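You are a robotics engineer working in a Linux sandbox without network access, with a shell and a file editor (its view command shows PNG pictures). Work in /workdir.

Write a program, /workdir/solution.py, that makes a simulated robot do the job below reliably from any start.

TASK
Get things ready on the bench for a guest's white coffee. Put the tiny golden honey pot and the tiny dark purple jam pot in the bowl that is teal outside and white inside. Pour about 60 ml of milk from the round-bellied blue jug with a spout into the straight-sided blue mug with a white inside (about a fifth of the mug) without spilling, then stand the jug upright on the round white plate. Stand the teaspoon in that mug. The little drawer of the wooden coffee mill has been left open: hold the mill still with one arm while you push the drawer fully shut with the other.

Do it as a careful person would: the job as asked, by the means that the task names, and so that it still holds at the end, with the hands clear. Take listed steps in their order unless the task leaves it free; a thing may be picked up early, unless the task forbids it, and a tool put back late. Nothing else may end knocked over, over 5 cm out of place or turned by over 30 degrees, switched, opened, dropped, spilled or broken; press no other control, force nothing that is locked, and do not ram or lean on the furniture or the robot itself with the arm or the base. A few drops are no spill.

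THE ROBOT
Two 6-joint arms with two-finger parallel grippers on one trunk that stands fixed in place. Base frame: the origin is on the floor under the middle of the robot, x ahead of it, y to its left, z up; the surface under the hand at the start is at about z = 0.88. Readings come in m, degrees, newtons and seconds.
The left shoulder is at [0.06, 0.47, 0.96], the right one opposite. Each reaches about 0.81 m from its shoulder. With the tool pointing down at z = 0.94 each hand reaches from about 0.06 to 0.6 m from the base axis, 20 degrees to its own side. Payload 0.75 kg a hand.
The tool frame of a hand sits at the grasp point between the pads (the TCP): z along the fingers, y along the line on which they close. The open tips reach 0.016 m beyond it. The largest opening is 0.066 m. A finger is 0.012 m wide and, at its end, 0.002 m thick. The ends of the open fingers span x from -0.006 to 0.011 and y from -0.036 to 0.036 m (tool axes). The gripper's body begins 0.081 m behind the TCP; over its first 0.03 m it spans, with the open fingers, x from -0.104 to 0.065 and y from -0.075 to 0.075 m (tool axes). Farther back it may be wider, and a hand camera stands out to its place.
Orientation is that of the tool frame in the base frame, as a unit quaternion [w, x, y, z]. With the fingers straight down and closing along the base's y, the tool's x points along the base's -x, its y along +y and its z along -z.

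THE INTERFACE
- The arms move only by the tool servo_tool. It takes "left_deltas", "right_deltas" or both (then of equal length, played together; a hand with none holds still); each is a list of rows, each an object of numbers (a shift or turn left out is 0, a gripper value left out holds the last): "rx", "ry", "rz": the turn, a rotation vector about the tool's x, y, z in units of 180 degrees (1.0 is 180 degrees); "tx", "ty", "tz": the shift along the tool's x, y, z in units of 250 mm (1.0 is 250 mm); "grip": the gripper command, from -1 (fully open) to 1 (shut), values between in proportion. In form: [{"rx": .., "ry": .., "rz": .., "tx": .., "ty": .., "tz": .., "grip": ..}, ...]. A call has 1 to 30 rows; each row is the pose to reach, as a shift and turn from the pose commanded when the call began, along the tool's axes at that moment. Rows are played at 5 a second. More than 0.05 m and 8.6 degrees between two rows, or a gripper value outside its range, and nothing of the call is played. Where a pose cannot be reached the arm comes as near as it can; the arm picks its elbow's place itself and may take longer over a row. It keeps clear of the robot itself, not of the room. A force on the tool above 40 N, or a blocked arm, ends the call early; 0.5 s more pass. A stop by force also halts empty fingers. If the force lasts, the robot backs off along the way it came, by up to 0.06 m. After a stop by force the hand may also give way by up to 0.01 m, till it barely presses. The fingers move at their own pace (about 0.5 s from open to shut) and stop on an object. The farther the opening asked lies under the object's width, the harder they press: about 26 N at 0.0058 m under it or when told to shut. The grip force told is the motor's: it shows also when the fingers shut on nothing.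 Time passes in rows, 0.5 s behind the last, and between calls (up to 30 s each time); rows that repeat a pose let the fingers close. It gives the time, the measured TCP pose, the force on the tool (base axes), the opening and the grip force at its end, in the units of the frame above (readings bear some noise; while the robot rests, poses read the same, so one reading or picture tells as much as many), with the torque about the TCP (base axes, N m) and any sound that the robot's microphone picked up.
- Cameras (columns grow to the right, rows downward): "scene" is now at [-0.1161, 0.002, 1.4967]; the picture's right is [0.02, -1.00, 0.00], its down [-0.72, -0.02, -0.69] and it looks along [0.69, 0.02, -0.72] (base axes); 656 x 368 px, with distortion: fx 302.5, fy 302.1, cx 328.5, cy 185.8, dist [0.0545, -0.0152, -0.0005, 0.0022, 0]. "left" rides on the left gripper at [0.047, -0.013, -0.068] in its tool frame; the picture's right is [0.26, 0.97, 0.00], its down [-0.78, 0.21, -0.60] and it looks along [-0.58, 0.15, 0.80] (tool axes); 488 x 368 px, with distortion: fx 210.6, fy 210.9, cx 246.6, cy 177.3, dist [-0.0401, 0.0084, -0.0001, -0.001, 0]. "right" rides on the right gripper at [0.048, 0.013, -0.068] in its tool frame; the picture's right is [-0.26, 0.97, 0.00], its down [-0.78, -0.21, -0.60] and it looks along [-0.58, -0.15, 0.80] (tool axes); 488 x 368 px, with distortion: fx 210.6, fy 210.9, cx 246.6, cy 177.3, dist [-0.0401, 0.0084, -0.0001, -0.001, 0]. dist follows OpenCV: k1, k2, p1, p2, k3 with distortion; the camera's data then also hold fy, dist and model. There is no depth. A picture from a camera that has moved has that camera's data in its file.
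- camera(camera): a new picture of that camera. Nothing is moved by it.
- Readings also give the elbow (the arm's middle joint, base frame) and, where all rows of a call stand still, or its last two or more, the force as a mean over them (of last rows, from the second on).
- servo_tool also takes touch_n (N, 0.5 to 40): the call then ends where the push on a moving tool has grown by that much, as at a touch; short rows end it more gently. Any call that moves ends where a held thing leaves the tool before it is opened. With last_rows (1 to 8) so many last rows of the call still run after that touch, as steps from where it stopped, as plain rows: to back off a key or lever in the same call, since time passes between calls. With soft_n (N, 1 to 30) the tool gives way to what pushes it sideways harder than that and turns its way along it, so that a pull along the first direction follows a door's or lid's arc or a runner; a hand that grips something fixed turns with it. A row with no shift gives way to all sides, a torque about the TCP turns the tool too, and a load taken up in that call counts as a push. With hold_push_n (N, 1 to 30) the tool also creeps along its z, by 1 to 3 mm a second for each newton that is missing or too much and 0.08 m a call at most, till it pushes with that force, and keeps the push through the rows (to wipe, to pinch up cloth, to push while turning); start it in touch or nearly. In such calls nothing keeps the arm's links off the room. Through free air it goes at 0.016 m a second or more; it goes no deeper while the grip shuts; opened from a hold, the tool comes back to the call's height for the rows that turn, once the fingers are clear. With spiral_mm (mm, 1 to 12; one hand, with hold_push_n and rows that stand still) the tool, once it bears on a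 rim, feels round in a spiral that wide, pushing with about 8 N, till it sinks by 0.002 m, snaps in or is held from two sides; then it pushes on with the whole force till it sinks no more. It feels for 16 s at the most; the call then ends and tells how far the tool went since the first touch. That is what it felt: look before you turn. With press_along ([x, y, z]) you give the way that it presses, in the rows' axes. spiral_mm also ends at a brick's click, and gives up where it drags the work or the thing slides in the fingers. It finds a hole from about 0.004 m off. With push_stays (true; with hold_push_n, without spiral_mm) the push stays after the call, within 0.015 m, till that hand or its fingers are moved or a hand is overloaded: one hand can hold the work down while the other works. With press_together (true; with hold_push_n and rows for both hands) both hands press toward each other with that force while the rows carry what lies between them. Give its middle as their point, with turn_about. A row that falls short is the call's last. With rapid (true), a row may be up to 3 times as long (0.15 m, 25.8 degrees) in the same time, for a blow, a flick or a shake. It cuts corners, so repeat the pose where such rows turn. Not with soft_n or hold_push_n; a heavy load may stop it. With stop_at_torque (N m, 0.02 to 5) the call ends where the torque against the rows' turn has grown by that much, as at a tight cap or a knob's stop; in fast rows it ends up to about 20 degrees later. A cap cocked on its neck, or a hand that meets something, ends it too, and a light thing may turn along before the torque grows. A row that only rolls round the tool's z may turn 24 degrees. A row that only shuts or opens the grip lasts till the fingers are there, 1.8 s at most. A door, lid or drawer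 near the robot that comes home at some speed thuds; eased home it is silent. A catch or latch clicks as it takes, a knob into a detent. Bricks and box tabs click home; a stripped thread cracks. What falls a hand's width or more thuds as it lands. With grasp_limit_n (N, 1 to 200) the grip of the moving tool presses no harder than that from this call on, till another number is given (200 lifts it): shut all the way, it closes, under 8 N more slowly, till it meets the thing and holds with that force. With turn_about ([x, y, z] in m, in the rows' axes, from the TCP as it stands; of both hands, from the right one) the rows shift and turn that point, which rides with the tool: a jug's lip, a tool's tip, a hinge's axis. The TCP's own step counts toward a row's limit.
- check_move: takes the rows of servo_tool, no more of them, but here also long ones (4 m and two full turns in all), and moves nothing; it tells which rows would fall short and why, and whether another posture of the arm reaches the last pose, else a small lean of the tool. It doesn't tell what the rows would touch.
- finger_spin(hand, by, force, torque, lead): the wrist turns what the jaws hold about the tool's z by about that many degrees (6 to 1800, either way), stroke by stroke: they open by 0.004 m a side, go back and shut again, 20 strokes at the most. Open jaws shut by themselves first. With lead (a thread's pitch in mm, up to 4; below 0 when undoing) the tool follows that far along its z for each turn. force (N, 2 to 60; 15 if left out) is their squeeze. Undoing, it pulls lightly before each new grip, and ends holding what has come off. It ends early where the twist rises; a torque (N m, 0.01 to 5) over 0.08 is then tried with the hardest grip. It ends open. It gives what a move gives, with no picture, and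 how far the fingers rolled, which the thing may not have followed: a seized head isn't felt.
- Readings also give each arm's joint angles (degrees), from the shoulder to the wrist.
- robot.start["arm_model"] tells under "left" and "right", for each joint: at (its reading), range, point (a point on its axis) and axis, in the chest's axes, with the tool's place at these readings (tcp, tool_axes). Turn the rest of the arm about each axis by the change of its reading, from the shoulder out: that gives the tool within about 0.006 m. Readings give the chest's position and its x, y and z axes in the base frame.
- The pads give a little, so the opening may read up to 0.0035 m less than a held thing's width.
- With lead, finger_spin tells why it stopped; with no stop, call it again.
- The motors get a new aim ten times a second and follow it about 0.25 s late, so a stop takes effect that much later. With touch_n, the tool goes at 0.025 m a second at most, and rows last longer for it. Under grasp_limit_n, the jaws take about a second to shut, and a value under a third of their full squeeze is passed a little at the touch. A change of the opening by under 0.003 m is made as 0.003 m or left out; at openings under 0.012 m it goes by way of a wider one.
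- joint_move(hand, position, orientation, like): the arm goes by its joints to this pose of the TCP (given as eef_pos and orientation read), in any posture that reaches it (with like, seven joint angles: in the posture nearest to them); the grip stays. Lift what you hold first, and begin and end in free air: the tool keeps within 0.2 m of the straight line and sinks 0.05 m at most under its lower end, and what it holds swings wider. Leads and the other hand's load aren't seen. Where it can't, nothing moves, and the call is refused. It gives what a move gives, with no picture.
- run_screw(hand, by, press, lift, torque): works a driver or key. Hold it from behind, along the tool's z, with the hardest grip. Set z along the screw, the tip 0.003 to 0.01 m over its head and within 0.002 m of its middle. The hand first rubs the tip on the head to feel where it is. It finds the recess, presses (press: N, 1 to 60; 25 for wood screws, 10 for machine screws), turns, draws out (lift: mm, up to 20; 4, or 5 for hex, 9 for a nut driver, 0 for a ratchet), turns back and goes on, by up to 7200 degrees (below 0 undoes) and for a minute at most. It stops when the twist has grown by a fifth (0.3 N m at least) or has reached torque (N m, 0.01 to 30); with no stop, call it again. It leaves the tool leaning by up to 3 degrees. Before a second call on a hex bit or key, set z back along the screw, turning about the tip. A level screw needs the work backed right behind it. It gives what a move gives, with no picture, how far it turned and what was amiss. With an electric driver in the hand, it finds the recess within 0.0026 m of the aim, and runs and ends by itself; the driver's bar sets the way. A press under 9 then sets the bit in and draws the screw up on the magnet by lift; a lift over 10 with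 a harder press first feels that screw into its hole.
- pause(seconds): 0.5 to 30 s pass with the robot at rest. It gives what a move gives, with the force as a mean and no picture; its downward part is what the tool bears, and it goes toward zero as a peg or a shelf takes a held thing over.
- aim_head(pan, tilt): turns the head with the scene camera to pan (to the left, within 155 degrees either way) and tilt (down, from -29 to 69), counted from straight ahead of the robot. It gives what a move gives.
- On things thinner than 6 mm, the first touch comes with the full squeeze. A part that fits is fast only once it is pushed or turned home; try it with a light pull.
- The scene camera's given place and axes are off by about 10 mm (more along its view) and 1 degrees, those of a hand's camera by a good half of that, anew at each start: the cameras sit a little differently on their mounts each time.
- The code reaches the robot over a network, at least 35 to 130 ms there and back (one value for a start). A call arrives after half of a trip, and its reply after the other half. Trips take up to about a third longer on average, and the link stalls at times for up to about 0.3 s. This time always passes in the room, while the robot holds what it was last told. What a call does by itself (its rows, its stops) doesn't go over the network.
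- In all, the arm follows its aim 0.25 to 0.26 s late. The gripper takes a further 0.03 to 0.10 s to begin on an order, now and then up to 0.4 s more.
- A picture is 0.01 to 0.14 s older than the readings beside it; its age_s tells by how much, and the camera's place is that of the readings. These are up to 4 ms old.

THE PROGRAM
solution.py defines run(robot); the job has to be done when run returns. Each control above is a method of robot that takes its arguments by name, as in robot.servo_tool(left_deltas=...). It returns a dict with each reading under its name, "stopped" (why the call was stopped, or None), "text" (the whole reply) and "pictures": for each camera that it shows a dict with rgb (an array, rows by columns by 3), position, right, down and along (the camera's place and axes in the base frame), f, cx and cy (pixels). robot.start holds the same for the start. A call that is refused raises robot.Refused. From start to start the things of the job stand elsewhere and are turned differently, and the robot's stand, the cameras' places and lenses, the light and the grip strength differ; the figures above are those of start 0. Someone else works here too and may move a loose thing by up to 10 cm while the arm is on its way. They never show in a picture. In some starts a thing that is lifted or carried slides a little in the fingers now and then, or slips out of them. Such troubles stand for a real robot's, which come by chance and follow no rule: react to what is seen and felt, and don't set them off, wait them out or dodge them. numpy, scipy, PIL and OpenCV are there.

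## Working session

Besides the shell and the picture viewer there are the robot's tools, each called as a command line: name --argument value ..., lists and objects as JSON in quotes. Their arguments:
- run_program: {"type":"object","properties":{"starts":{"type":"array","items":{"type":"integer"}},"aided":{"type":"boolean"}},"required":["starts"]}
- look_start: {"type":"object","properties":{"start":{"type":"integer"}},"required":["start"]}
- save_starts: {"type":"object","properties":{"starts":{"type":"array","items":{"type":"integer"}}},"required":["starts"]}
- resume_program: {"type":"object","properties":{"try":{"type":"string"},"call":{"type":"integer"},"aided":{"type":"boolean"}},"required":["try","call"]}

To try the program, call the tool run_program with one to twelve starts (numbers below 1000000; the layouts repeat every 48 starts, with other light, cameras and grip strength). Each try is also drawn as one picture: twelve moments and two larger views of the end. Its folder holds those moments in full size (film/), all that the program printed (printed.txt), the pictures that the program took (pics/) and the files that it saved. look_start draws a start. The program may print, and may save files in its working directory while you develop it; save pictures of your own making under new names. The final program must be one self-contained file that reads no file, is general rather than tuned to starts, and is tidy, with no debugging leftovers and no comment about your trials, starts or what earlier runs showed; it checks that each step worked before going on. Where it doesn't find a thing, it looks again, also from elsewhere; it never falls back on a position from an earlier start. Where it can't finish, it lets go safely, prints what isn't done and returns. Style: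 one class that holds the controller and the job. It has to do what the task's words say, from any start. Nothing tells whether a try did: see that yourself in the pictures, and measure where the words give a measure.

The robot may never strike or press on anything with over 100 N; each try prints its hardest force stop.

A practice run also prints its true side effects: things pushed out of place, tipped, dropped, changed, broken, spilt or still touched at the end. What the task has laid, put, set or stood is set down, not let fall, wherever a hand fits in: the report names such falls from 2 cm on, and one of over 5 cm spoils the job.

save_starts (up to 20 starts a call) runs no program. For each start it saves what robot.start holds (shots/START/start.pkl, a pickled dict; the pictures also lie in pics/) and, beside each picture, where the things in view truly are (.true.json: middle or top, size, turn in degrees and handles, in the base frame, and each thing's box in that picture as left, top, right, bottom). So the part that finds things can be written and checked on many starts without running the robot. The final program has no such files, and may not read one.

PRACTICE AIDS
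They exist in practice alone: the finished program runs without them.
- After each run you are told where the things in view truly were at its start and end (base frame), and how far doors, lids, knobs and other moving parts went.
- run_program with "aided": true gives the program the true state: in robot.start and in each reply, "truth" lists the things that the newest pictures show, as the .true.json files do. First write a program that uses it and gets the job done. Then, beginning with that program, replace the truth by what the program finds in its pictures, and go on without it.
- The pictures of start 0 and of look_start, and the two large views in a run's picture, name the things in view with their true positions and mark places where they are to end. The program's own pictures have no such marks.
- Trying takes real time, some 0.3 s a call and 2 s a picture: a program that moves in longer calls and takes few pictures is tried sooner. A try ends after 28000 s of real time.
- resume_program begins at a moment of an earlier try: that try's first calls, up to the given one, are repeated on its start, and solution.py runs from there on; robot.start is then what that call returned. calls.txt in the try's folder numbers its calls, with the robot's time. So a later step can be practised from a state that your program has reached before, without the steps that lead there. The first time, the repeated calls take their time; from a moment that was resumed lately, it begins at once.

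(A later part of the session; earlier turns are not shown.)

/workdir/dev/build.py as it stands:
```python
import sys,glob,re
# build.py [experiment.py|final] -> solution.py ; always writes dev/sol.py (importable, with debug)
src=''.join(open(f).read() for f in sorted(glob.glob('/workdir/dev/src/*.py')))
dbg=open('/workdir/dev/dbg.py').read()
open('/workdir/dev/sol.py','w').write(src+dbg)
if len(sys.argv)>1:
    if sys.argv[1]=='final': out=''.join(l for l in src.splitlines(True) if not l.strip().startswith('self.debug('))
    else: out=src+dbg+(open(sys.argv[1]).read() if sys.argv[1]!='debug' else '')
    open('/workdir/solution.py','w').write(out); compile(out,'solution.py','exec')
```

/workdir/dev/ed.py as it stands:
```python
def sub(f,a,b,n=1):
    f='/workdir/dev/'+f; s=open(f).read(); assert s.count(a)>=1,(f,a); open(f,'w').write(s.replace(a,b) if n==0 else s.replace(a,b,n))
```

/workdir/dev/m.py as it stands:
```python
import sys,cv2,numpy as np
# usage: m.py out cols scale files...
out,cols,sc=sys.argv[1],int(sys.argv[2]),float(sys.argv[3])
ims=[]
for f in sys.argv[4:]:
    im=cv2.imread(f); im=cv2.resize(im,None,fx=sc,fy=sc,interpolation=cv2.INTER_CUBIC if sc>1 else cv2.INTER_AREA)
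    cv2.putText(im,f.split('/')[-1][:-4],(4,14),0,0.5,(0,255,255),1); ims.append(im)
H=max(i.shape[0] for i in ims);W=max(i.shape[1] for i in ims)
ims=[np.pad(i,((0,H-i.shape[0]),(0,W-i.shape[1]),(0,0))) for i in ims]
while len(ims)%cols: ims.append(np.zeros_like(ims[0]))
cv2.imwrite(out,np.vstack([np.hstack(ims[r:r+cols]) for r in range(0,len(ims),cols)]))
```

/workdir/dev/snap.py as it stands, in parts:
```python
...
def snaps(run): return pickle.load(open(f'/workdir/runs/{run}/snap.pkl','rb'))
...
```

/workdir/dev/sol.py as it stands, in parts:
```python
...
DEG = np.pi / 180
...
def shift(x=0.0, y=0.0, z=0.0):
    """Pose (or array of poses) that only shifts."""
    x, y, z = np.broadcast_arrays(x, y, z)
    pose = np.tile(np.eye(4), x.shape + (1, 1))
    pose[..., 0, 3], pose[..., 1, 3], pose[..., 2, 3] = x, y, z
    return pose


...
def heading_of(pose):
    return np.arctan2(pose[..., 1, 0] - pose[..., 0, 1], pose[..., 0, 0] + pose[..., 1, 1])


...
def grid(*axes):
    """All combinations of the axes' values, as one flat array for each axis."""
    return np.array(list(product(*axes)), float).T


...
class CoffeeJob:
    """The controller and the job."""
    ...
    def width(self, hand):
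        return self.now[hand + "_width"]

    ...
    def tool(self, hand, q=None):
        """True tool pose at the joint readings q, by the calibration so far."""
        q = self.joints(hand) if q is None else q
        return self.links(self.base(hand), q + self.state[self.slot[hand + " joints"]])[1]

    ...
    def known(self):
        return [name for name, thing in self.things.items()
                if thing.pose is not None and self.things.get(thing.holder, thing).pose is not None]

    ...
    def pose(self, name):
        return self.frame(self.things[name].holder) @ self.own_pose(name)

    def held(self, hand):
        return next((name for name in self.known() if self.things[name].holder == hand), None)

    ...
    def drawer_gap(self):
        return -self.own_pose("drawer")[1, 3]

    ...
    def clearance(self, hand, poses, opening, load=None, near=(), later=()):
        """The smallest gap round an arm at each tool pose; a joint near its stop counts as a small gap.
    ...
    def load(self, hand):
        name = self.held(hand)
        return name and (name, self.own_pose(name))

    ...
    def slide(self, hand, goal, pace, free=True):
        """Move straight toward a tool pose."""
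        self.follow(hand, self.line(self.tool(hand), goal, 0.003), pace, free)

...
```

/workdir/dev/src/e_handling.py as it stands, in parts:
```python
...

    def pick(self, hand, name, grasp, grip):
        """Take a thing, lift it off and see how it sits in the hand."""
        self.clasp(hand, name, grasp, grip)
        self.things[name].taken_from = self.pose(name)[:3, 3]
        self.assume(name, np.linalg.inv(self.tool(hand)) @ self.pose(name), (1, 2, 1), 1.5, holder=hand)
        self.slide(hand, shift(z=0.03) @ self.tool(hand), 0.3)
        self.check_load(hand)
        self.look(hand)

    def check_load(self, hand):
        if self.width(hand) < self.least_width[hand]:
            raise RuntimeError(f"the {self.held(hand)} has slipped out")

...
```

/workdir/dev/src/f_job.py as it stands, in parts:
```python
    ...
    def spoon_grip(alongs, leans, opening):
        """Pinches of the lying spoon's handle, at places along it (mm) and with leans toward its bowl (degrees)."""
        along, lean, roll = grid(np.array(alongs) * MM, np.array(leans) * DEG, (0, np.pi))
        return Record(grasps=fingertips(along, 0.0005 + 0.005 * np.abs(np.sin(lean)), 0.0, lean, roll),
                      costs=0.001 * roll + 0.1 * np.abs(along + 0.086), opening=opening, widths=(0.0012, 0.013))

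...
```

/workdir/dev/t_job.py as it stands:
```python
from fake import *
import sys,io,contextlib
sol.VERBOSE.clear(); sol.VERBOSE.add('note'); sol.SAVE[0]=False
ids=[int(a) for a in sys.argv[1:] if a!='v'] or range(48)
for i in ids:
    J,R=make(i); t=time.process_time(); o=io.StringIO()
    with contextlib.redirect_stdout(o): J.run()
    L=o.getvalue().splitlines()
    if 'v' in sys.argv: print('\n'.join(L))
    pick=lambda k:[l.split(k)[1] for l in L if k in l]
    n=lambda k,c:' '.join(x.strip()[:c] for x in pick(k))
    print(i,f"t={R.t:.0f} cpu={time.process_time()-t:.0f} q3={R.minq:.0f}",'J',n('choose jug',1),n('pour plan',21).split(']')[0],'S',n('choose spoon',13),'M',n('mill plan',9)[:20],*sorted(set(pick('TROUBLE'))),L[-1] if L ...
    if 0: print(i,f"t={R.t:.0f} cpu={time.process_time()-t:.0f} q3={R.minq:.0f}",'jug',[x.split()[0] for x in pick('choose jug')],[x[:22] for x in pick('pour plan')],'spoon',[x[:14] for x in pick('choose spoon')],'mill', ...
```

```bash
cd /workdir; grep -v "settle" runs/043_start212/log.txt | grep -v "^      #" | grep -n "places\|STEP\|choose\|gripped\|set down\|plan\|pushed\|TROUBLE\|gap" | cut -c1-220; python3 - <<'E'
import sys; sys.path.insert(0,'/workdir/dev')
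from snap import *
for s in snaps('043_start212'):
    J=CoffeeJob(Record(start=s['now'])); J.state=s['state']
    for n,(p,h) in s['things'].items(): J.things[n].pose,J.things[n].holder=p,h
    if 'mill' in J.known(): print(f"{s['i']}:{s['now']['time']:.0f}{s['camera'][0]} {(J.pose('mill')[:2,3]*1e3).round().astype(int)}/{heading_of(J.pose('mill'))/DEG:.0f}/{J.drawer_gap()*1e3:.0f}",end='; ')
E
```

```text
3: t=3.4 STEP put the honey pot in the bowl
17:  places plate=[ 408. -259.]/-0 bowl=[411. 432.]/0 mug=[427. -79.]/-180 jug=[358.  32.]/0 mill=[498. 111.]/-90 drawer=[437. 111.]/-90 honey=[355. 139.]/0 jam=[485. 258.]/-0 spoon=[ 318. -147.]/-89
18: t=4.6 choose honey left 0.0152 [ 0.43 -0.25 -0.87] [ 0.75 -0.43  0.5 ]
22: t=22.2 gripped honey 0.038 24.9
26: t=31.3 set down honey [13.8 13.5  8.7] [-0.01 -0.    1.  ]
29: t=35.1 STEP put the jam pot in the bowl
41:  places plate=[ 408. -257.]/0 bowl=[409. 433.]/0 mug=[426. -77.]/-180 jug=[357.  34.]/0 mill=[511. 121.]/-94 drawer=[442. 126.]/-94 honey=[423. 447.]/75 jam=[484. 259.]/-0 spoon=[ 317. -145.]/-90
42: t=40.0 choose jam left 0.0158 [ 0.22 -0.13 -0.97] [-0.84  0.48 -0.26]
46: t=49.3 gripped jam 0.038 25.3
50: t=60.6 set down jam [-14.2 -15.9  13.8] [-0.02  0.    1.  ]
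53: t=64.0 STEP pour the milk
56: t=68.4 choose jug left 0.049 [ 0.09  0.   -1.  ] [-1.    0.   -0.09]
60: t=82.6 gripped jug 0.0597 25.1
64: t=92.8 set down jug [343.9  33.2 881.6] [-0.  0.  1.]
70: t=109.7 gripped jug 0.0086 24.9
72: t=111.1 pour plan 0.0093 [350. -24.] [0.408 0.007 1.061]
95: t=170.2 STEP stand the jug on the plate
99: t=176.4 set down jug [1.  1.3 6.7] [-0.01 -0.01  1.  ]
102: t=180.7 STEP stand the teaspoon in the mug
104: t=180.7 choose spoon left 0.0388 [ 0.5   0.   -0.87] [-0.87  0.   -0.5 ]
108: t=191.5 gripped spoon 0.0073 24.9
112: t=207.9 set down spoon [-8.3 10.2 30.4] [ 0.87 -0.5  -0.  ]
115: t=211.3 STEP shut the mill's drawer
126:  places plate=[ 412. -256.]/0 bowl=[409. 434.]/0 mug=[430. -76.]/-179 jug=[ 412. -255.]/-31 mill=[514. 122.]/-93 drawer=[444. 127.]/-93 honey=[423. 448.]/75 jam=[395. 418.]/-105 spoon=[439. -86.]/136
127: t=222.5 mill plan 0.0259 left [[0.146, 0.253, -0.956], [-0.025, -0.048, 0.168]] 0.029 [120.  70. 225.   0.]
131: t=237.6 gripped mill 0.0033 25.1
137: t=248.1 pushed 0.045 given 0.0012 ahead 0.0477 z 0.0621
139: t=249.4 pushed 0.028 given 0.0012 ahead 0.0287 z 0.0606
141: t=251.8 pushed 0.019 given 0.0012 ahead 0.0201 z 0.062
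143: t=253.8 pushed 0.012 given 0.0008 ahead 0.0133 z 0.0606
145: t=255.2 pushed 0.006 given 0.0011 ahead 0.0078 z 0.0616
147: t=256.4 pushed 0.003 given 0.001 ahead 0.0048 z 0.0608
149: t=257.7 pushed 0.0 given 0.0009 ahead 0.0018 z 0.0598
151: t=258.9 pushed -0.0025 given 0.0009 ahead 0.001 z 0.0592
153: t=260.2 pushed -0.005 given 0.001 ahead -0.0001 z 0.0606
155: t=262.2 pushed -0.008 given 0.0027 ahead 0.0007 z 0.0606
166:  places plate=[ 412. -256.]/0 bowl=[409. 434.]/0 mug=[430. -76.]/-179 jug=[ 412. -255.]/-31 mill=[513. 126.]/-88 drawer=[508. 126.]/-88 honey=[423. 448.]/75 jam=[395. 418.]/-105 spoon=[439. -86.]/136
167: t=277.5 drawer gap 0.0051
4:5s [480 101]/98/57; 5:5l [489 105]/90/57; 6:5r [495 108]/90/59; 7:5s [497 112]/-89/59; 8:5l [498 112]/-90/59; 9:5r [498 112]/-90/60; 10:5s [498 112]/-90/60; 11:5l [498 112]/-90/60; 12:5r [498 111]/-90/60; 13:5s [498 111]/-90/63; 14:5l [498 111]/-90/62; 15:5r [498 111]/-90/61; 16:15l [498 111]/-90/61; 17:17l [498 113]/-90/61; 18:20l [498 113]/-90/61; 19:23l [498 113]/-90/61; 20:27l [498 113]/-90/61; 21:30l [497 113]/-90/61; 22:35l [497 113]/-90/61; 23:35s [497 113]/-90/61; 24:40s [497 113]/-90/61; 25:40s [504 122]/-90/57; 26:40l [510 121]/-95/59; 27:40r [510 121]/-94/65; 28:40s [510 121]/-94/66; 29:40l [510 121]/-94/66; 30:40r [511 121]/-94/68; 31:40s [511 121]/-94/66; 32:40l [511 121]/-94/67; 33:40r [511 121]/-94/69; 34:45l [511 121]/-94/69; 35:47l [512 121]/-94/69; 36:48l [512 121]/-94/69; 37:50l [512 121]/-94/69; 38:56l [512 121]/-94/69; 39:59l [512 121]/-94/69; 40:64l [512 121]/-94/69; 41:64s [512 121]/-94/69; 42:72l [512 121]/-94/69; 43:76l [512 120]/-94/70; 44:80l [512 120]/-94/70; 45:84l [512 120]/-94/70; 46:90l [512 120]/-94/70; 47:91l [512 120]/-94/70; 48:96l [512 120]/-94/71; 49:102r [513 120]/-94/71; 50:107r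 [513 121]/-94/71; 51:109r [513 121]/-94/71; 52:111r [513 121]/-94/71; 53:117r [513 121]/-94/71; 54:122l [514 122]/-94/71; 55:129r [514 122]/-94/71; 56:133l [514 122]/-94/71; 57:133r [514 122]/-94/71; 58:139r [514 122]/-94/71; 59:143l [514 122]/-94/71; 60:143r [514 122]/-94/71; 61:150r [514 122]/-94/71; 62:154l [514 122]/-94/71; 63:154r [514 122]/-94/71; 64:161r [514 122]/-94/71; 65:166l [514 122]/-94/71; 66:166r [514 122]/-93/71; 67:170s [514 122]/-93/71; 68:174r [514 122]/-93/71; 69:175r [514 122]/-93/71; 70:181r [514 122]/-93/71; 71:181s [514 122]/-93/71; 72:185l [514 122]/-93/71; 73:187l [514 122]/-93/71; 74:190l [514 122]/-93/71; 75:193l [514 122]/-93/71; 76:202l [514 122]/-93/71; 77:204l [514 122]/-93/71; 78:211l [514 122]/-93/71; 79:222s [514 122]/-93/71; 80:222s [514 122]/-93/71; 81:222l [514 122]/-93/71; 82:222r [513 122]/-93/71; 83:222s [513 122]/-93/71; 84:222l [513 122]/-93/71; 85:222r [514 122]/-93/71; 86:222s [514 122]/-93/69; 87:222l [514 122]/-93/68; 88:222r [514 122]/-93/69; 89:229l [514 122]/-93/69; 90:230l [513 123]/-94/69; 91:234l [512 124]/-94/69; 92:238l [512 124]/-93/69; 93:243r [509 126]/-90/69; 94:246r [507 123]/-91/69; 95:246l [507 123]/-91/69; 96:248l [509 125]/-90/45; 97:249l [510 125]/-90/28; 98:252l [511 125]/-90/19; 99:254l [510 125]/-90/12; 100:255l [510 124]/-90/6; 101:256l [510 124]/-90/3; 102:258l [510 124]/-90/-0; 103:259l [510 124]/-90/-0; 104:260l [510 124]/-90/-0; 105:262l [510 124]/-90/-0; 107:278s [512 126]/-88/-0; 108:278s [512 126]/-88/-0; 109:278l [512 126]/-88/-0; 110:278r [513 126]/-88/-0; 111:278s [513 126]/-88/-0; 112:278l [513 126]/-88/-0; 113:278r [513 126]/-88/-0; 114:278s [513 126]/-88/3; 115:278l [513 126]/-88/3; 116:278r [513 126]/-88/3; 
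```

```bash
cd /workdir/runs/043_start212; sed -n '/choose honey/,/choose jam/p' log.txt | grep -v settle | cut -c1-170 | head -48; python3 ../../dev/m.py /tmp/a.png 3 0.5 ov_013_scene.jpg ov_016_left.jpg ov_018_left.jpg ov_019_left.jpg ov_020_left.jpg ov_023_scene.jpg
```

```text
 t=4.6 choose honey left 0.0152 [ 0.43 -0.25 -0.87] [ 0.75 -0.43  0.5 ]
      #7 servo l n=22 t=14.7 p=[0.3162, 0.1566, 0.9668] w=0.066 g=0.1 F=[1.6, -2.6, 6.7] q=[56, -4, 118, -19, 39, -141] 
  [16] t=14.7 cpu=5 left drawer:0.39 honey:0.80 jug:0.77 mill:0.96 spoon:0.71 
      #9 servo l n=1 t=15.8 p=[0.3147, 0.1592, 0.9659] w=0.066 g=0.1 F=[9.3, -11.7, 1.8] q=[57, -5, 120, -20, 39, -140] 
      #10 servo l n=3 t=17.0 p=[0.3306, 0.1525, 0.9339] w=0.066 g=0.0 F=[-0.3, -1.7, 5.9] q=[55, 1, 120, -21, 33, -139] 
  [17] t=17.0 cpu=6 left drawer:0.31 honey:0.75 jug:0.80 mill:0.89 
      #12 servo l n=2 t=18.2 p=[0.3425, 0.1454, 0.9079] w=0.066 g=0.0 F=[-9.1, 10.6, 1.6] q=[54, 6, 119, -23, 30, -137] 
      #13 servo l n=1 t=18.9 p=[0.3448, 0.1433, 0.9104] w=0.066 g=0.0 F=[2.5, -2.8, -6.5] q=[54, 6, 119, -23, 29, -136] 
      #14 servo l n=1 t=19.8 p=[0.3439, 0.1439, 0.9103] w=0.066 g=0.1 F=[6.0, -9.5, -4.7] q=[54, 6, 119, -23, 29, -138] 
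      #15 servo l n=1 t=20.5 p=[0.3439, 0.1444, 0.9101] w=0.066 g=0.1 F=[7.5, -12.7, -1.9] q=[54, 6, 119, -22, 29, -138] 
  [18] t=20.5 cpu=6 left drawer:0.20 honey:0.64 jug:0.44 mill:0.76 
      #17 servo l n=1 t=22.2 p=[0.344, 0.146, 0.9097] w=0.038 g=24.9 F=[7.6, -12.0, 0.2] q=[54, 6, 119, -23, 29, -137] 
 t=22.2 gripped honey 0.038 24.9
      #18 servo l n=3 t=23.4 p=[0.3425, 0.1485, 0.9297] w=0.038 g=25.1 F=[1.5, 0.5, -15.3] q=[54, 4, 117, -20, 34, -140] 
  [19] t=23.4 cpu=6 left drawer:0.25 honey:0.72 jug:0.81 mill:0.41 
      #20 servo l n=15 t=27.2 p=[0.4196, 0.4336, 1.0006] w=0.038 g=24.8 F=[-13.3, 2.3, -5.1] q=[20, -8, 116, -30, 61, -102] 
  [20] t=27.2 cpu=6 left bowl:1.00 
      #22 servo l n=1 t=28.2 p=[0.4162, 0.4343, 0.9943] w=0.038 g=25.4 F=[2.4, -2.1, 7.2] q=[19, -8, 116, -29, 60, -103] 
      #23 servo l n=6 t=29.9 p=[0.4157, 0.4369, 0.927] w=0.038 g=24.6 F=[2.3, -3.2, 7.1] q=[19, -2, 124, -34, 49, -94] 
  [21] t=29.9 cpu=6 left bowl:1.00 GONE honey
      #25 servo l n=3 t=31.3 p=[0.4153, 0.4365, 0.9143] w=0.038 g=25.4 F=[1.4, -1.7, 10.0] q=[20, -1, 126, -36, 47, -91] 
 t=31.3 set down honey [13.8 13.5  8.7] [-0.01 -0.    1.  ]
      #26 servo l n=1 t=33.1 p=[0.4157, 0.4361, 0.9146] w=0.0538 g=0.1 F=[0.3, 1.5, 0.4] q=[20, -1, 126, -37, 47, -90] 
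      #27 servo l n=7 t=35.1 p=[0.3905, 0.4093, 0.9775] w=0.0538 g=0.2 F=[-0.4, 1.8, -9.5] q=[26, -10, 122, -32, 60, -93] 
  [22] t=35.1 cpu=6 left bowl:1.00 
  CHECK [22] honey 0.195
 t=35.1 STEP put the jam pot in the bowl
  [23] t=35.1 cpu=6 scene bowl:0.54 jam:0.89 jug:0.86 mug:0.91 plate:0.87 spoon:0.80 GONE mill
      #30 servo l n=14 t=39.0 p=[0.2674, 0.3549, 1.1754] w=0.0538 g=0.1 F=[-0.2, -0.8, -10.3] q=[17, -30, 98, 14, 96, -41] 
      #31 servo l n=1 t=40.0 p=[0.2672, 0.3547, 1.1762] w=0.0657 g=0.1 F=[0.2, 1.4, -10.1] q=[17, -30, 98, 14, 96, -41] 
  [24] t=40.0 cpu=6 scene bowl:0.72 jam:0.94 jug:0.87 mug:0.91 plate:0.87 spoon:0.83 GONE mill
  [25] t=40.0 cpu=7 scene mill:0.77 
  [26] t=40.0 cpu=7 left bowl:0.83 drawer:0.81 jam:0.93 jug:0.86 mill:0.73 mug:0.56 
  [27] t=40.0 cpu=7 right bowl:0.66 drawer:0.89 jug:0.89 mill:0.84 mug:0.94 plate:0.93 spoon:0.89 
  [28] t=40.0 cpu=7 scene  
  [29] t=40.0 cpu=8 left bowl:0.83 drawer:0.88 jam:0.93 jug:0.86 mill:0.73 mug:0.56 
  [30] t=40.0 cpu=8 right bowl:0.66 drawer:1.00 jug:0.89 mill:0.80 mug:0.95 plate:0.93 spoon:0.89 
  [31] t=40.0 cpu=8 scene drawer:0.89 mill:0.78 
  [32] t=40.0 cpu=8 left drawer:0.93 mill:0.73 
  [33] t=40.0 cpu=8 right drawer:0.89 mill:0.80 
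  places plate=[ 408. -257.]/0 bowl=[409. 433.]/0 mug=[426. -77.]/-180 jug=[357.  34.]/0 mill=[511. 121.]/-94 drawer=[442. 126.]/-94 honey=[423. 447.]/75 jam=[484. 259.]/
 t=40.0 choose jam left 0.0158 [ 0.22 -0.13 -0.97] [-0.84  0.48 -0.26]
```

View /tmp/a.png

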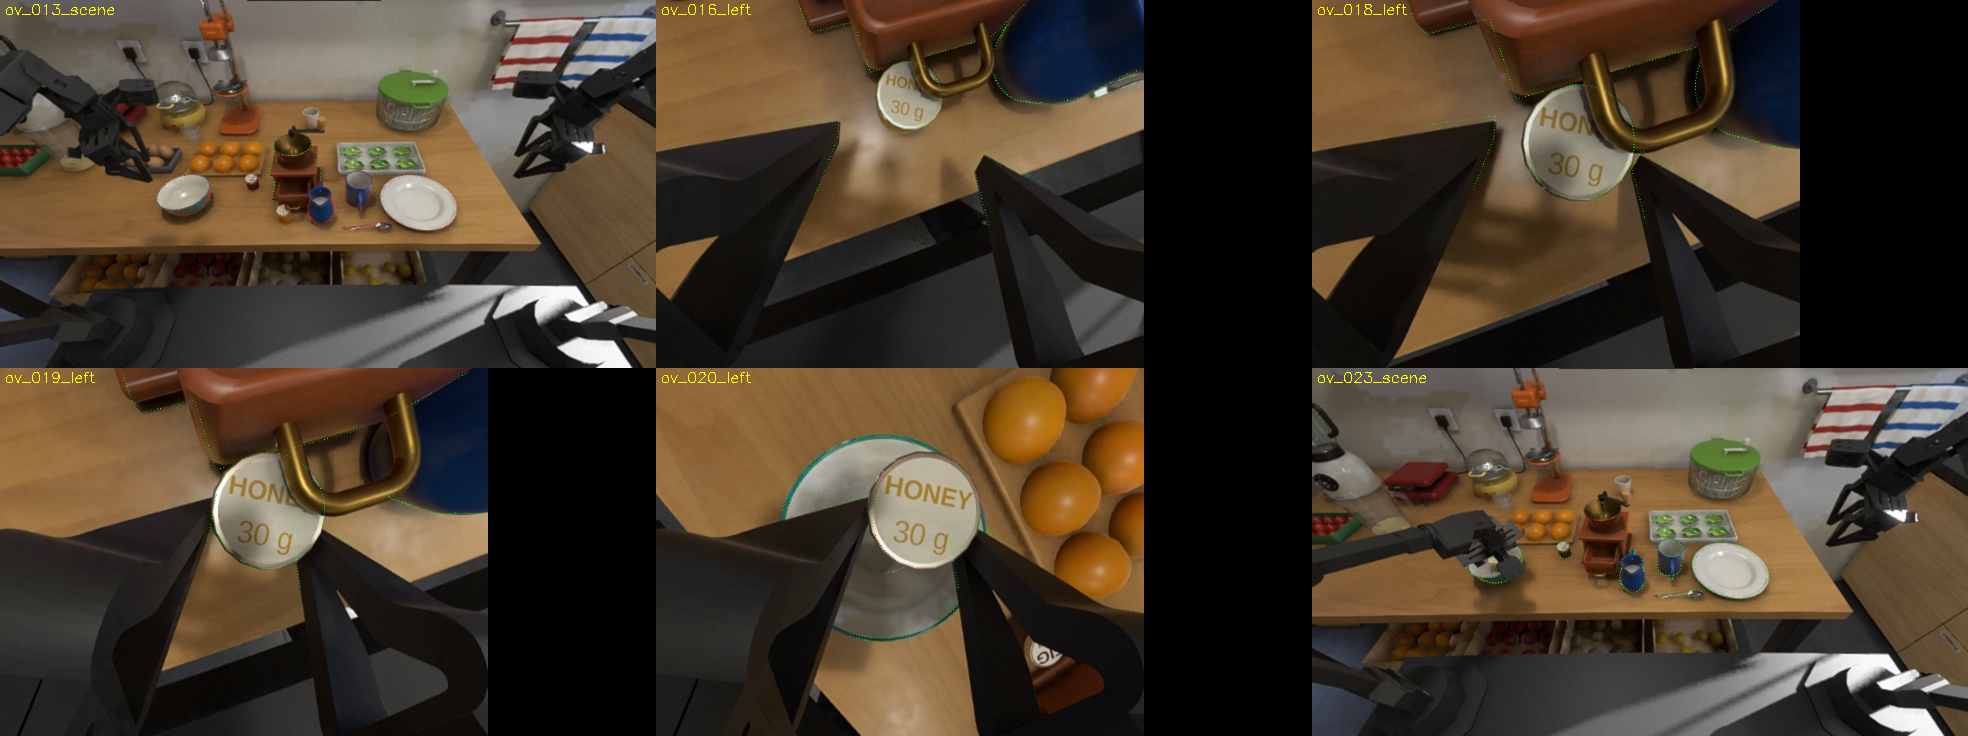

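```bash
cd /workdir/dev; cat > e_tmp.py <<'E'
from ed import sub
sub('src/e_handling.py','''        self.slide(hand, shift(z=0.03) @ self.tool(hand), 0.3)
        self.check_load(hand)
''','''        self.lift_off(hand)
        self.check_load(hand)
''')
sub('src/e_handling.py','''    def pick(self, hand''','''    def lift_off(self, hand):
        """Raise a thing that has just been grasped; first draw it out from under whatever overhangs it."""
        length, heading = grid((0.0, 0.015, 0.03), np.arange(12) * 30 * DEG)
        share, height = np.array([(0.5, 0), (1, 0), (1, 0.01), (1, 0.02), (1, 0.03), (1, 0.045)]).T[..., None]
        poses = shift(share * length * np.cos(heading), share * length * np.sin(heading), height) @ self.tool(hand)
        gaps = self.clearance(hand, poses, self.width(hand), self.load(hand), near=("bench",)).clip(max=0.008)
        best = 0
        if gaps[:, 0].min() < min(gaps[0, 0] - 0.002, 0.003):
            best = np.argmax(gaps[0] + gaps[1:].min(0) - 0.1 * length)
            self.debug("note", "lift off", self.held(hand), length[best], round(heading[best] / DEG), gaps[:, 0].round(3), gaps[:, best].round(3))
            self.slide(hand, shift(z=0.003) @ poses[1, best], 0.15, free=False)
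        self.slide(hand, poses[4, best], 0.3)

    def pick(self, hand''')
sub('t_job.py',"*sorted(set(pick('TROUBLE'))),L[-1] if L[-1]!='All done.' else '',flush=True)\n    if 0","*sorted(set(pick('TROUBLE'))),*['LIFT'+x for x in pick('lift off')],L[-1] if L[-1]!='All done.' else '',flush=True)\n    if 0")
E
python3 e_tmp.py; python3 build.py; export OMP_NUM_THREADS=1; (python3 t_job.py $(seq 0 2 47) > /tmp/o1.txt &) ; python3 t_job.py $(seq 1 2 47) > /tmp/o2.txt; sleep 10; cat /tmp/o1.txt /tmp/o2.txt | sort -n | grep "LIFT\|Not\|Err" | sed 's/ t=.* M / /' | tr -s ' '; cd ../runs/043_start217;  sed -n '/stand the teaspoon/,/shut the mill/p' log.txt | grep -v settle | cut -c1-190
```

```text
5 0.0269 le LIFT jug 0.015 180 [0.005 0.005 0.005 0.001 0.001 0.003] [0.008 0.008 0.008 0.008 0.008 0.008] 
7 the handles of the jug and the drawer are hooked into each other Not done: pour the milk; stand the jug on the plate; shut the mill's drawer.
12 0.0264 le LIFT jug 0.015 180 [0.005 0.005 0.005 0.001 0.001 0.003] [0.008 0.008 0.008 0.008 0.008 0.008] 
20 0.0267 le LIFT honey 0.03 120 [-0.006 -0.006 -0.015 -0.02 -0.02 -0.018] [0. 0.008 0.008 0.007 0.007 0.007] LIFT jug 0.015 180 [0.005 0.005 0.005 0.001 0.001 0.003] [0.008 0.008 0.008 0.008 0.008 0.008] 
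22 0.02 righ LIFT jam 0.015 60 [0.008 0.008 0.003 0.002 0.002 0.003] [0.008 0.008 0.008 0.008 0.008 0.008] 
24 0.0288 le LIFT jug 0.015 180 [0.005 0.005 0.005 0.001 0.001 0.003] [0.008 0.008 0.008 0.008 0.008 0.008] 
27 0.0264 le LIFT honey 0.015 90 [ 0.003 0.003 -0.002 -0.003 -0.003 -0.003] [0.008 0.008 0.008 0.008 0.008 0.008] LIFT jug 0.015 180 [0.005 0.005 0.005 0.001 0.001 0.003] [0.008 0.008 0.008 0.008 0.008 0.008] 
29 0.0247 le LIFT jug 0.015 180 [0.005 0.005 0.005 0.001 0.001 0.003] [0.008 0.008 0.008 0.008 0.008 0.008] 
36 0.0269 le LIFT honey 0.03 120 [-0.006 -0.006 -0.015 -0.02 -0.02 -0.018] [0. 0.008 0.008 0.007 0.007 0.007] LIFT jug 0.015 180 [0.005 0.005 0.005 0.001 0.001 0.003] [0.008 0.008 0.008 0.008 0.008 0.008] 
38 the handles of the jug and the drawer are hooked into each other Not done: pour the milk; stand the jug on the plate; shut the mill's drawer.
39 0.0288 le LIFT jug 0.015 180 [0.005 0.005 0.005 0.001 0.001 0.003] [0.008 0.008 0.008 0.008 0.008 0.008] 
40 0.0288 le LIFT honey 0.03 90 [-0.002 -0.002 -0.008 -0.01 -0.01 -0.009] [0.008 0.008 0.008 0.008 0.008 0.008] LIFT jug 0.015 180 [0.005 0.005 0.005 0.001 0.001 0.003] [0.008 0.008 0.008 0.008 0.008 0.008] 
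46 0.0269 le LIFT jug 0.015 180 [0.005 0.005 0.005 0.001 0.001 0.003] [0.008 0.008 0.008 0.008 0.008 0.008] 
 t=159.4 STEP stand the teaspoon in the mug
  [72] t=159.4 cpu=15 scene bowl:0.77 drawer:0.93 mill:0.89 mug:0.89 plate:1.00 spoon:0.94 
 t=159.4 choose spoon left 0.0389 [ 0.5   0.   -0.87] [-0.87  0.   -0.5 ]
      #134 servo l n=13 t=164.0 p=[0.2702, -0.0716, 0.9552] w=0.026 g=0.0 F=[-8.2, 16.2, -2.4] q=[65, 29, 73, 15, 52, -30] 
  [73] t=164.0 cpu=16 left mug:0.59 plate:1.00 spoon:0.56 
      #136 servo l n=3 t=165.3 p=[0.2673, -0.0935, 0.9214] w=0.026 g=0.1 F=[-6.2, 16.5, 0.2] q=[66, 35, 69, 15, 50, -29] 
  [74] t=165.3 cpu=16 left mug:0.88 spoon:0.69 
      #138 servo l n=2 t=166.4 p=[0.2686, -0.1077, 0.8961] w=0.026 g=0.0 F=[-6.4, 17.3, 0.6] q=[67, 39, 67, 15, 48, -29] 
  [75] t=166.4 cpu=16 left mug:0.68 spoon:0.71 
      #140 servo l n=1 t=167.5 p=[0.2691, -0.1093, 0.8961] w=0.0071 g=33.2 F=[-8.4, 20.3, -0.1] q=[67, 40, 66, 14, 48, -29] 
 t=167.5 gripped spoon 0.0071 33.2
      #141 servo l n=3 t=168.7 p=[0.268, -0.1095, 0.9214] w=0.0071 g=32.9 F=[0.2, -0.6, -8.9] q=[67, 38, 64, 13, 52, -27] 
  [76] t=168.7 cpu=16 left mug:0.74 spoon:0.90 
      #143 servo l n=30 t=171.3 p=[0.3096, -0.0493, 1.0069] w=0.0 g=25.4 F=[0.0, -1.9, 1.5] q=[60, 24, 74, 18, 52, -64] stopped in row 7 (left hand): the held thing left the tool; the comman
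      #144 joint l n=0 t=172.1 p=[0.309, -0.0486, 1.0065] w=0.0 g=25.5 F=[-3.8, 3.7, -4.8] q=[60, 24, 74, 18, 52, -64] 
 t=172.1 TROUBLE the left arm was stopped in row 7 (left hand): the held thing left the tool
      #145 servo l n=13 t=175.4 p=[0.2645, 0.364, 1.1711] w=0.0 g=25.8 F=[1.5, -1.1, -6.6] q=[18, -29, 97, 11, 99, -38] 
      #146 servo l n=1 t=176.6 p=[0.264, 0.3642, 1.1715] w=0.0659 g=0.1 F=[-1.5, 0.2, -8.5] q=[18, -29, 97, 11, 99, -38] 
      #147 servo r n=13 t=179.8 p=[0.2642, -0.3504, 1.1724] w=0.0304 g=0.0 F=[1.4, 1.6, -8.6] q=[18, -28, 97, 16, 98, -36] 
      #148 servo r n=1 t=180.7 p=[0.2634, -0.3511, 1.1734] w=0.0659 g=0.1 F=[0.9, -0.2, -9.0] q=[17, -29, 97, 16, 99, -36] 
  [77] t=180.7 cpu=16 scene bowl:0.82 drawer:1.00 mill:0.89 mug:0.88 plate:0.89 
  [78] t=180.7 cpu=16 scene  
  [79] t=180.7 cpu=16 left drawer:0.64 mill:0.68 mug:0.76 
  [80] t=180.7 cpu=16 right drawer:0.83 mill:0.65 mug:0.83 plate:0.96 
  [81] t=180.7 cpu=18 scene spoon:0.91 
  [82] t=180.7 cpu=18 left drawer:0.64 mill:0.68 mug:0.76 
  [83] t=180.7 cpu=18 right drawer:0.83 mill:0.65 mug:0.84 plate:0.95 spoon:0.78 
  [84] t=180.7 cpu=18 scene drawer:1.00 mill:0.89 
  [85] t=180.7 cpu=18 left drawer:0.71 mill:0.70 
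  [86] t=180.7 cpu=18 right drawer:0.83 mill:0.66 
  places plate=[ 363. -311.]/-0 bowl=[331. 467.]/0 mug=[387. -96.]/-160 jug=[ 367. -314.]/136 mill=[557.  41.]/-156 drawer=[532.  96.]/-156 honey=[331. 486.]/0 jam=[333. 445.]/91 spoon=[ 299
 t=180.7 choose spoon left 0.0396 [ 0.64  0.   -0.77] [-0.77  0.   -0.64]
      #152 servo l n=12 t=187.0 p=[0.3174, 0.0098, 0.9474] w=0.026 g=0.2 F=[-8.0, 10.9, -0.2] q=[50, 21, 92, 40, 48, -71] 
  [87] t=187.0 cpu=19 left mug:0.59 spoon:0.69 
      #154 servo l n=3 t=188.3 p=[0.311, -0.0167, 0.9168] w=0.026 g=0.1 F=[-8.0, 12.1, 0.8] q=[53, 26, 90, 42, 44, -71] 
  [88] t=188.3 cpu=20 left spoon:0.77 
      #156 servo l n=2 t=189.4 p=[0.3079, -0.0353, 0.8957] w=0.026 g=0.1 F=[-7.9, 12.9, 2.2] q=[54, 30, 87, 43, 42, -71] 
  [89] t=189.4 cpu=20 left  
      #158 servo l n=1 t=190.5 p=[0.308, -0.0371, 0.8956] w=0.0069 g=33.1 F=[-6.5, 9.4, 1.5] q=[55, 30, 87, 43, 42, -71] 
 t=190.5 gripped spoon 0.0069 33.1
      #159 servo l n=3 t=191.7 p=[0.3054, -0.0361, 0.9189] w=0.0081 g=0.1 F=[-1.2, 1.3, -8.6] q=[55, 28, 85, 40, 45, -67] 
  [90] t=191.7 cpu=20 left mug:0.53 
      #161 servo l n=30 t=198.5 p=[0.3486, -0.1028, 1.1015] w=0.0013 g=32.8 F=[-4.0, 21.1, -6.8] q=[76, 39, 43, -53, 67, -123] 
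      #162 servo l n=1 t=199.2 p=[0.3497, -0.1033, 1.101] w=0.0013 g=32.7 F=[-5.4, 25.7, -8.4] q=[77, 40, 41, -55, 68, -124] 
  [91] t=199.2 cpu=20 left drawer:0.86 mill:0.86 plate:1.00 GONE spoon
      #164 servo l n=8 t=201.6 p=[0.3494, -0.1035, 1.017] w=0.0013 g=33.0 F=[1.0, -3.8, 5.0] q=[77, 39, 59, -63, 59, -107] 
  [92] t=201.6 cpu=20 left drawer:1.00 mill:0.99 plate:0.97 
      #166 servo l n=1 t=202.5 p=[0.3486, -0.1028, 1.0127] w=0.0013 g=33.1 F=[2.0, -1.9, 3.6] q=[77, 39, 60, -63, 59, -107] 
      #167 servo l n=3 t=203.6 p=[0.3484, -0.1034, 1.0013] w=0.0013 g=33.2 F=[0.1, -4.1, 4.7] q=[77, 40, 61, -64, 58, -105] 
 t=203.6 set down spoon [ 0.8  8.  31.3] [ 0.68 -0.71 -0.18]
      #168 servo l n=1 t=204.6 p=[0.3488, -0.1041, 0.9996] w=0.0302 g=0.2 F=[0.0, 6.9, 1.4] q=[77, 40, 61, -65, 58, -104] 
      #169 servo l n=7 t=206.5 p=[0.2911, -0.0845, 1.0339] w=0.0302 g=0.1 F=[2.9, -17.5, -2.1] q=[83, 32, 69, -65, 63, -101] 
  [93] t=206.5 cpu=20 left drawer:0.87 mill:0.98 mug:0.86 plate:0.92 
  CHECK [93] spoon 0.258
 t=206.5 STEP shut the mill's drawer
```

```bash
cd /workdir/runs/043_start217; python3 ../../dev/m.py /tmp/a.png 3 0.55 ov_076_left.jpg ov_089_left.jpg ov_090_left.jpg ov_091_left.jpg ov_092_left.jpg ov_093_left.jpg; cd ..; grep -c "" /dev/null; for f in 0[2-9]*/log.txt; do awk -v f=$f '/gripped spoon/{on=1;s=""} on&&/^  \[/{ if ($0~/spoon:/) s=s" ok"; else if ($0~/GONE.*spoon/) s=s" GONE"; else s=s" -"} on&&/^      #/{match($0,/w=[0-9.]+/); w=substr($0,RSTART+2,RLENGTH-2)} /set down spoon/{print f,s,w; on=0}' $f; done | grep -v "ok ok ok"
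```

```text
0
021_start108/log.txt  ok - - 0.0075
021_start114/log.txt  ok GONE ok 0.007
021_start133/log.txt  ok - - 0.0076
021_start140/log.txt  ok - - 0.0072
021_start147/log.txt  ok ok - 0.0076
021_start154/log.txt  ok GONE - 0.0074
021_start173/log.txt  ok - ok 0.0077
037_start200/log.txt  ok - ok 0.007
037_start201/log.txt  ok - ok 0.0073
037_start202/log.txt  ok - GONE 0.0078
037_start204/log.txt  ok - ok 0.0076
037_start205/log.txt  ok - - 0.0073
037_start206/log.txt  ok - - 0.0073
037_start207/log.txt  ok - - 0.0074
037_start208/log.txt  ok - ok 0.0074
037_start210/log.txt  ok - ok 0.0074
043_start201/log.txt  ok - ok 0.0071
043_start212/log.txt  ok - - 0.0073
043_start213/log.txt  ok ok - 0.0073
043_start214/log.txt  ok ok - 0.0073
043_start215/log.txt  ok ok - 0.0072
043_start217/log.txt  - GONE - 0.0013
043_start219/log.txt  ok GONE ok 0.0077
043_start220/log.txt  ok - - 0.0076
043_start221/log.txt  ok - - 0.0079
```

View /tmp/a.png

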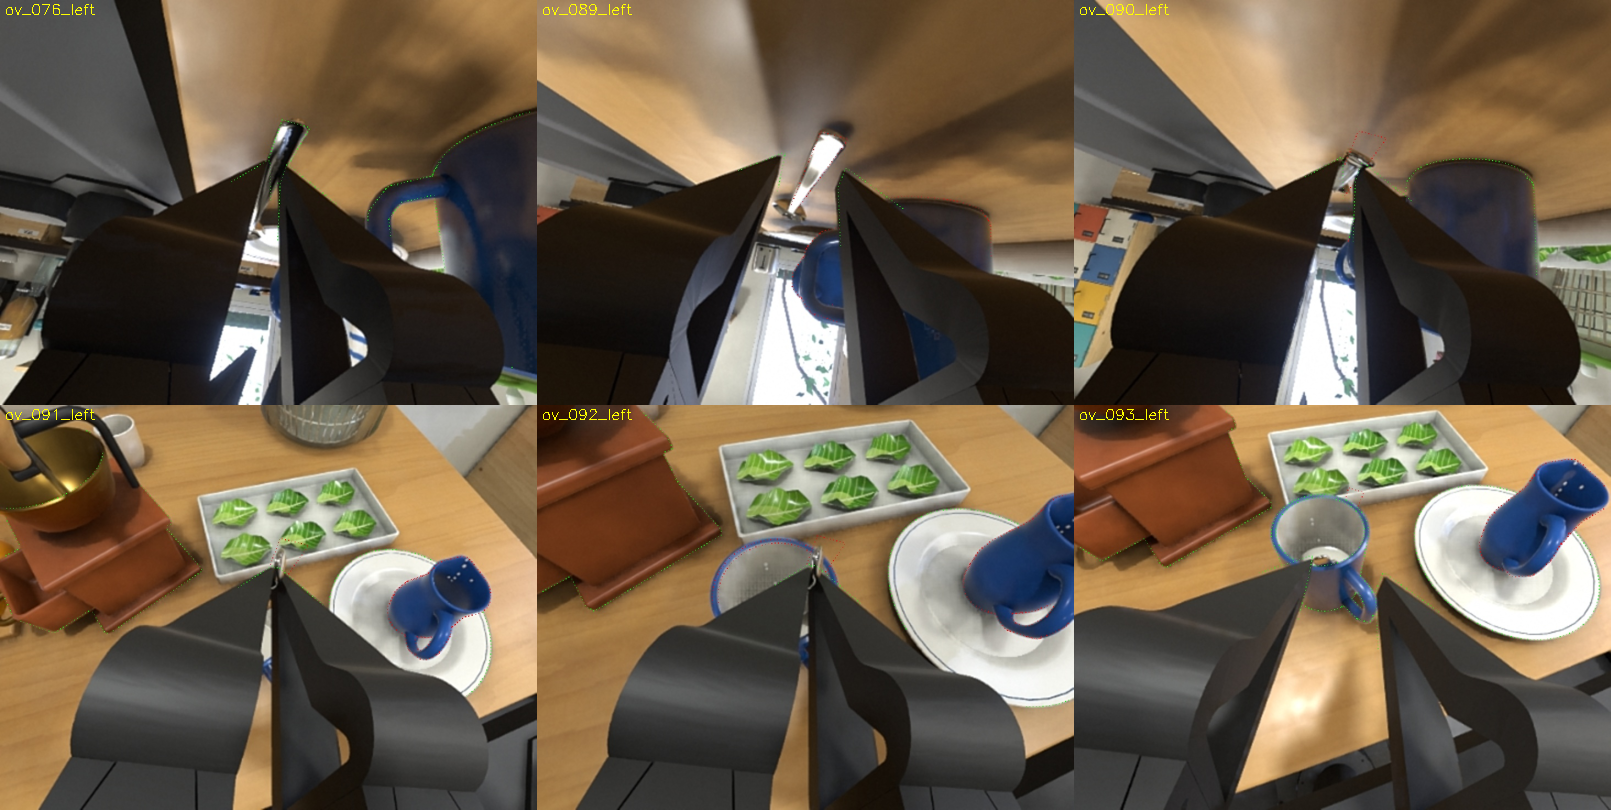

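```bash
cd /workdir/runs; grep -ho " w=-\?0\.00[01][0-9]* \| w=-\?0\.0 " 0[2-9]*/log.txt | sort | uniq -c; sed -n '/shut the mill/,$p' 043_start203/log.txt | grep -v "settle\|^      #" | cut -c1-170 | grep -v "^  \[.*scene" | sed -n '8,60p'
```

```text
    515  w=0.0 
      5  w=0.0013 
  places plate=[ 359. -308.]/-0 bowl=[369. 399.]/-0 mug=[ 407. -127.]/-164 jug=[ 362. -310.]/135 mill=[522.  72.]/-73 drawer=[466.  55.]/-73 honey=[368. 379.]/30 jam=[370
 t=208.4 mill plan 0.0287 left [[0.253, 0.146, -0.956], [-0.045, -0.029, 0.168]] 0.0 [ 90.  50. 180.   0.]
  [76] t=214.5 cpu=18 left mug:0.61 GONE mill
 t=214.5 TROUBLE the mill is not where it was
  [79] t=219.6 cpu=19 left bowl:0.76 mug:0.62 
  [80] t=219.6 cpu=20 right mill:0.51 mug:0.84 plate:0.79 
  [82] t=219.6 cpu=20 left drawer:0.74 mill:0.65 
  [83] t=219.6 cpu=20 right drawer:0.56 mill:0.73 
  [85] t=219.6 cpu=20 left bowl:0.72 drawer:0.74 mill:0.66 mug:0.60 
  [86] t=219.6 cpu=20 right drawer:0.56 mill:0.74 mug:0.84 plate:0.79 
  [88] t=219.6 cpu=21 left drawer:0.78 mill:0.67 
  [89] t=219.6 cpu=21 right drawer:0.65 mill:0.74 
  places plate=[ 359. -308.]/-0 bowl=[369. 399.]/-0 mug=[ 407. -127.]/-164 jug=[ 362. -310.]/135 mill=[522.  71.]/-74 drawer=[465.  55.]/-74 honey=[368. 379.]/30 jam=[370
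 t=219.6 mill plan 0.0287 left [[0.253, 0.146, -0.956], [-0.045, -0.029, 0.168]] 0.0 [ 90.  50. 180.   0.]
  [90] t=226.7 cpu=23 left mug:0.62 GONE mill
  [91] t=227.8 cpu=23 left  GONE mill
  [92] t=229.1 cpu=23 left mug:0.61 
 t=230.2 gripped mill 0.0047 31.1
  [93] t=230.2 cpu=23 left  
  [94] t=235.2 cpu=23 right drawer:0.68 mill:0.90 
  [95] t=237.1 cpu=23 right drawer:0.86 mill:0.82 
  [96] t=237.1 cpu=23 left  
  [97] t=239.1 cpu=23 left  
 t=239.1 pushed 0.045 given 0.0 ahead 0.0464 z 0.0618
  [98] t=240.4 cpu=23 left  
 t=240.4 pushed 0.028 given 0.0 ahead 0.0266 z 0.061
  [99] t=242.5 cpu=23 left  
 t=242.5 pushed 0.019 given 0.0 ahead 0.0196 z 0.0594
  [100] t=244.4 cpu=23 left  
 t=244.4 pushed 0.012 given 0.0 ahead 0.0116 z 0.0612
  [101] t=245.8 cpu=23 left  
 t=245.8 pushed 0.006 given 0.0 ahead 0.0058 z 0.0613
  [102] t=247.1 cpu=24 left  
 t=247.1 pushed 0.003 given 0.0 ahead 0.0016 z 0.0622
  [103] t=249.0 cpu=24 left  
 t=249.0 pushed 0.0 given 0.0 ahead 0.0006 z 0.061
  [104] t=250.1 cpu=24 left  
 t=250.1 pushed -0.0025 given 0.0 ahead -0.0001 z 0.0596
  [105] t=251.4 cpu=24 left  
 t=251.4 pushed -0.005 given 0.0 ahead -0.0044 z 0.0597
  [106] t=252.7 cpu=24 left  
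 t=252.7 pushed -0.008 given 0.0 ahead -0.0056 z 0.0596
  [110] t=268.1 cpu=24 left bowl:0.80 mill:0.68 mug:0.64 
  [111] t=268.1 cpu=24 right mill:0.81 mug:0.87 plate:0.81 
  [113] t=268.1 cpu=25 left bowl:0.78 mill:0.67 mug:0.64 
  [114] t=268.1 cpu=25 right mill:0.82 mug:0.87 plate:0.81 
  [116] t=268.1 cpu=25 left mill:0.68 
  [117] t=268.1 cpu=26 right mill:0.82 
  places plate=[ 359. -308.]/-0 bowl=[369. 399.]/-0 mug=[ 407. -127.]/-164 jug=[ 362. -310.]/135 mill=[526.  81.]/-66 drawer=[522.  79.]/-66 honey=[368. 379.]/30 jam=[370
 t=268.1 drawer gap 0.0041
```

```bash
cd /workdir/runs; for f in 0[2-9]*/log.txt; do awk -v f=$f '/^  \[/{last=($0~/mill:/)?"+":"-"} /pushed/{s=s last; e=$3" "$5" "$7} /drawer gap/{if(s!="")print f,s,e; s=""}' $f; done | sed 's/.log.txt//' | column -c 200
```

```text
bash: column: command not found
```

```bash
cd /workdir/runs; for f in 0[2-9]*/log.txt; do awk -v f=$f '/^  \[/{last=($0~/mill:/)?"+":"-"} /pushed/{s=s last; e=$3" "$5" "$7} /drawer gap/{if(s!="")print f,s,e; s=""}' $f; done | sed 's/.log.txt//;s/start//' | paste - - - 
```

```text
021_108 +++++++++ -0.005 0.0008 0.0011	021_114 ++++++++++ -0.008 0.0009 -0.002	021_133 ++++++++ -0.0025 0.0023 0.0019
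021_138 +++++++ 0.0 0.0019 0.0036	021_140 ++++++ 0.003 0.002 0.0047	021_147 +++++++ 0.0 0.0017 0.0007
021_154 +++++++ 0.0 0.0033 0.0038	021_173 ++++++++++ -0.008 0.0005 -0.0017	037_200 ++++++++++ -0.008 -0.0004 -0.0007
037_202 +++++++ 0.0 0.0037 0.0041	037_204 ++++++++++ -0.008 0.0007 -0.0013	037_205 +++++++++ -0.005 0.0032 0.0027
037_206 ---------- -0.008 0.0 -0.0015	037_207 ---------- -0.008 0.0 -0.002	037_208 ++++++++++ -0.008 0.002 -0.0017
037_209 +++++++++ -0.005 0.002 -0.0003	037_210 ++++++++ -0.0025 0.0018 -0.0011	037_211 ++++++++++ -0.008 -0.0001 -0.0009
043_201 ---------- -0.008 0.0 -0.0014	043_203 ---------- -0.008 0.0 -0.0056	043_212 ++++++++++ -0.008 0.0027 0.0007
043_213 ++++++++++ -0.008 0.0026 0.0004	043_214 ++++++++ -0.0025 0.0017 0.0025	043_215 +++++++ 0.0 0.0018 0.0023
043_216 ++++++++++ -0.008 0.0008 -0.0033	043_217 ++++++++ -0.0025 0.002 0.0006	043_218 +++++++++ -0.005 0.0022 0.0009
043_219 ++++++++++ -0.008 0.0018 -0.0033	043_220 ++++++++++ -0.008 0.0002 -0.0024	043_221 ++++++++++ -0.008 0.0012 -0.0003
```

```bash
cd /workdir/dev; sed -i 's/widths=(0.0012, 0.013))/widths=(0.0006, 0.013))/' src/f_job.py; python3 build.py debug; export OMP_NUM_THREADS=1; python3 t_job.py 36
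```

```text
36 t=217 cpu=3 q3=33 J l 0.0078 [320. -16. S left 0.0356 [ M 0.0269 le LIFT honey 0.03 120 [-0.006 -0.006 -0.015 -0.02  -0.02  -0.018] [0.    0.008 0.008 0.007 0.007 0.007] LIFT jug 0.015 180 [0.005 0.005 0.005 0.001 0.001 0.003] [0.008 0.008 0.008 0.008 0.008 0.008] 
```

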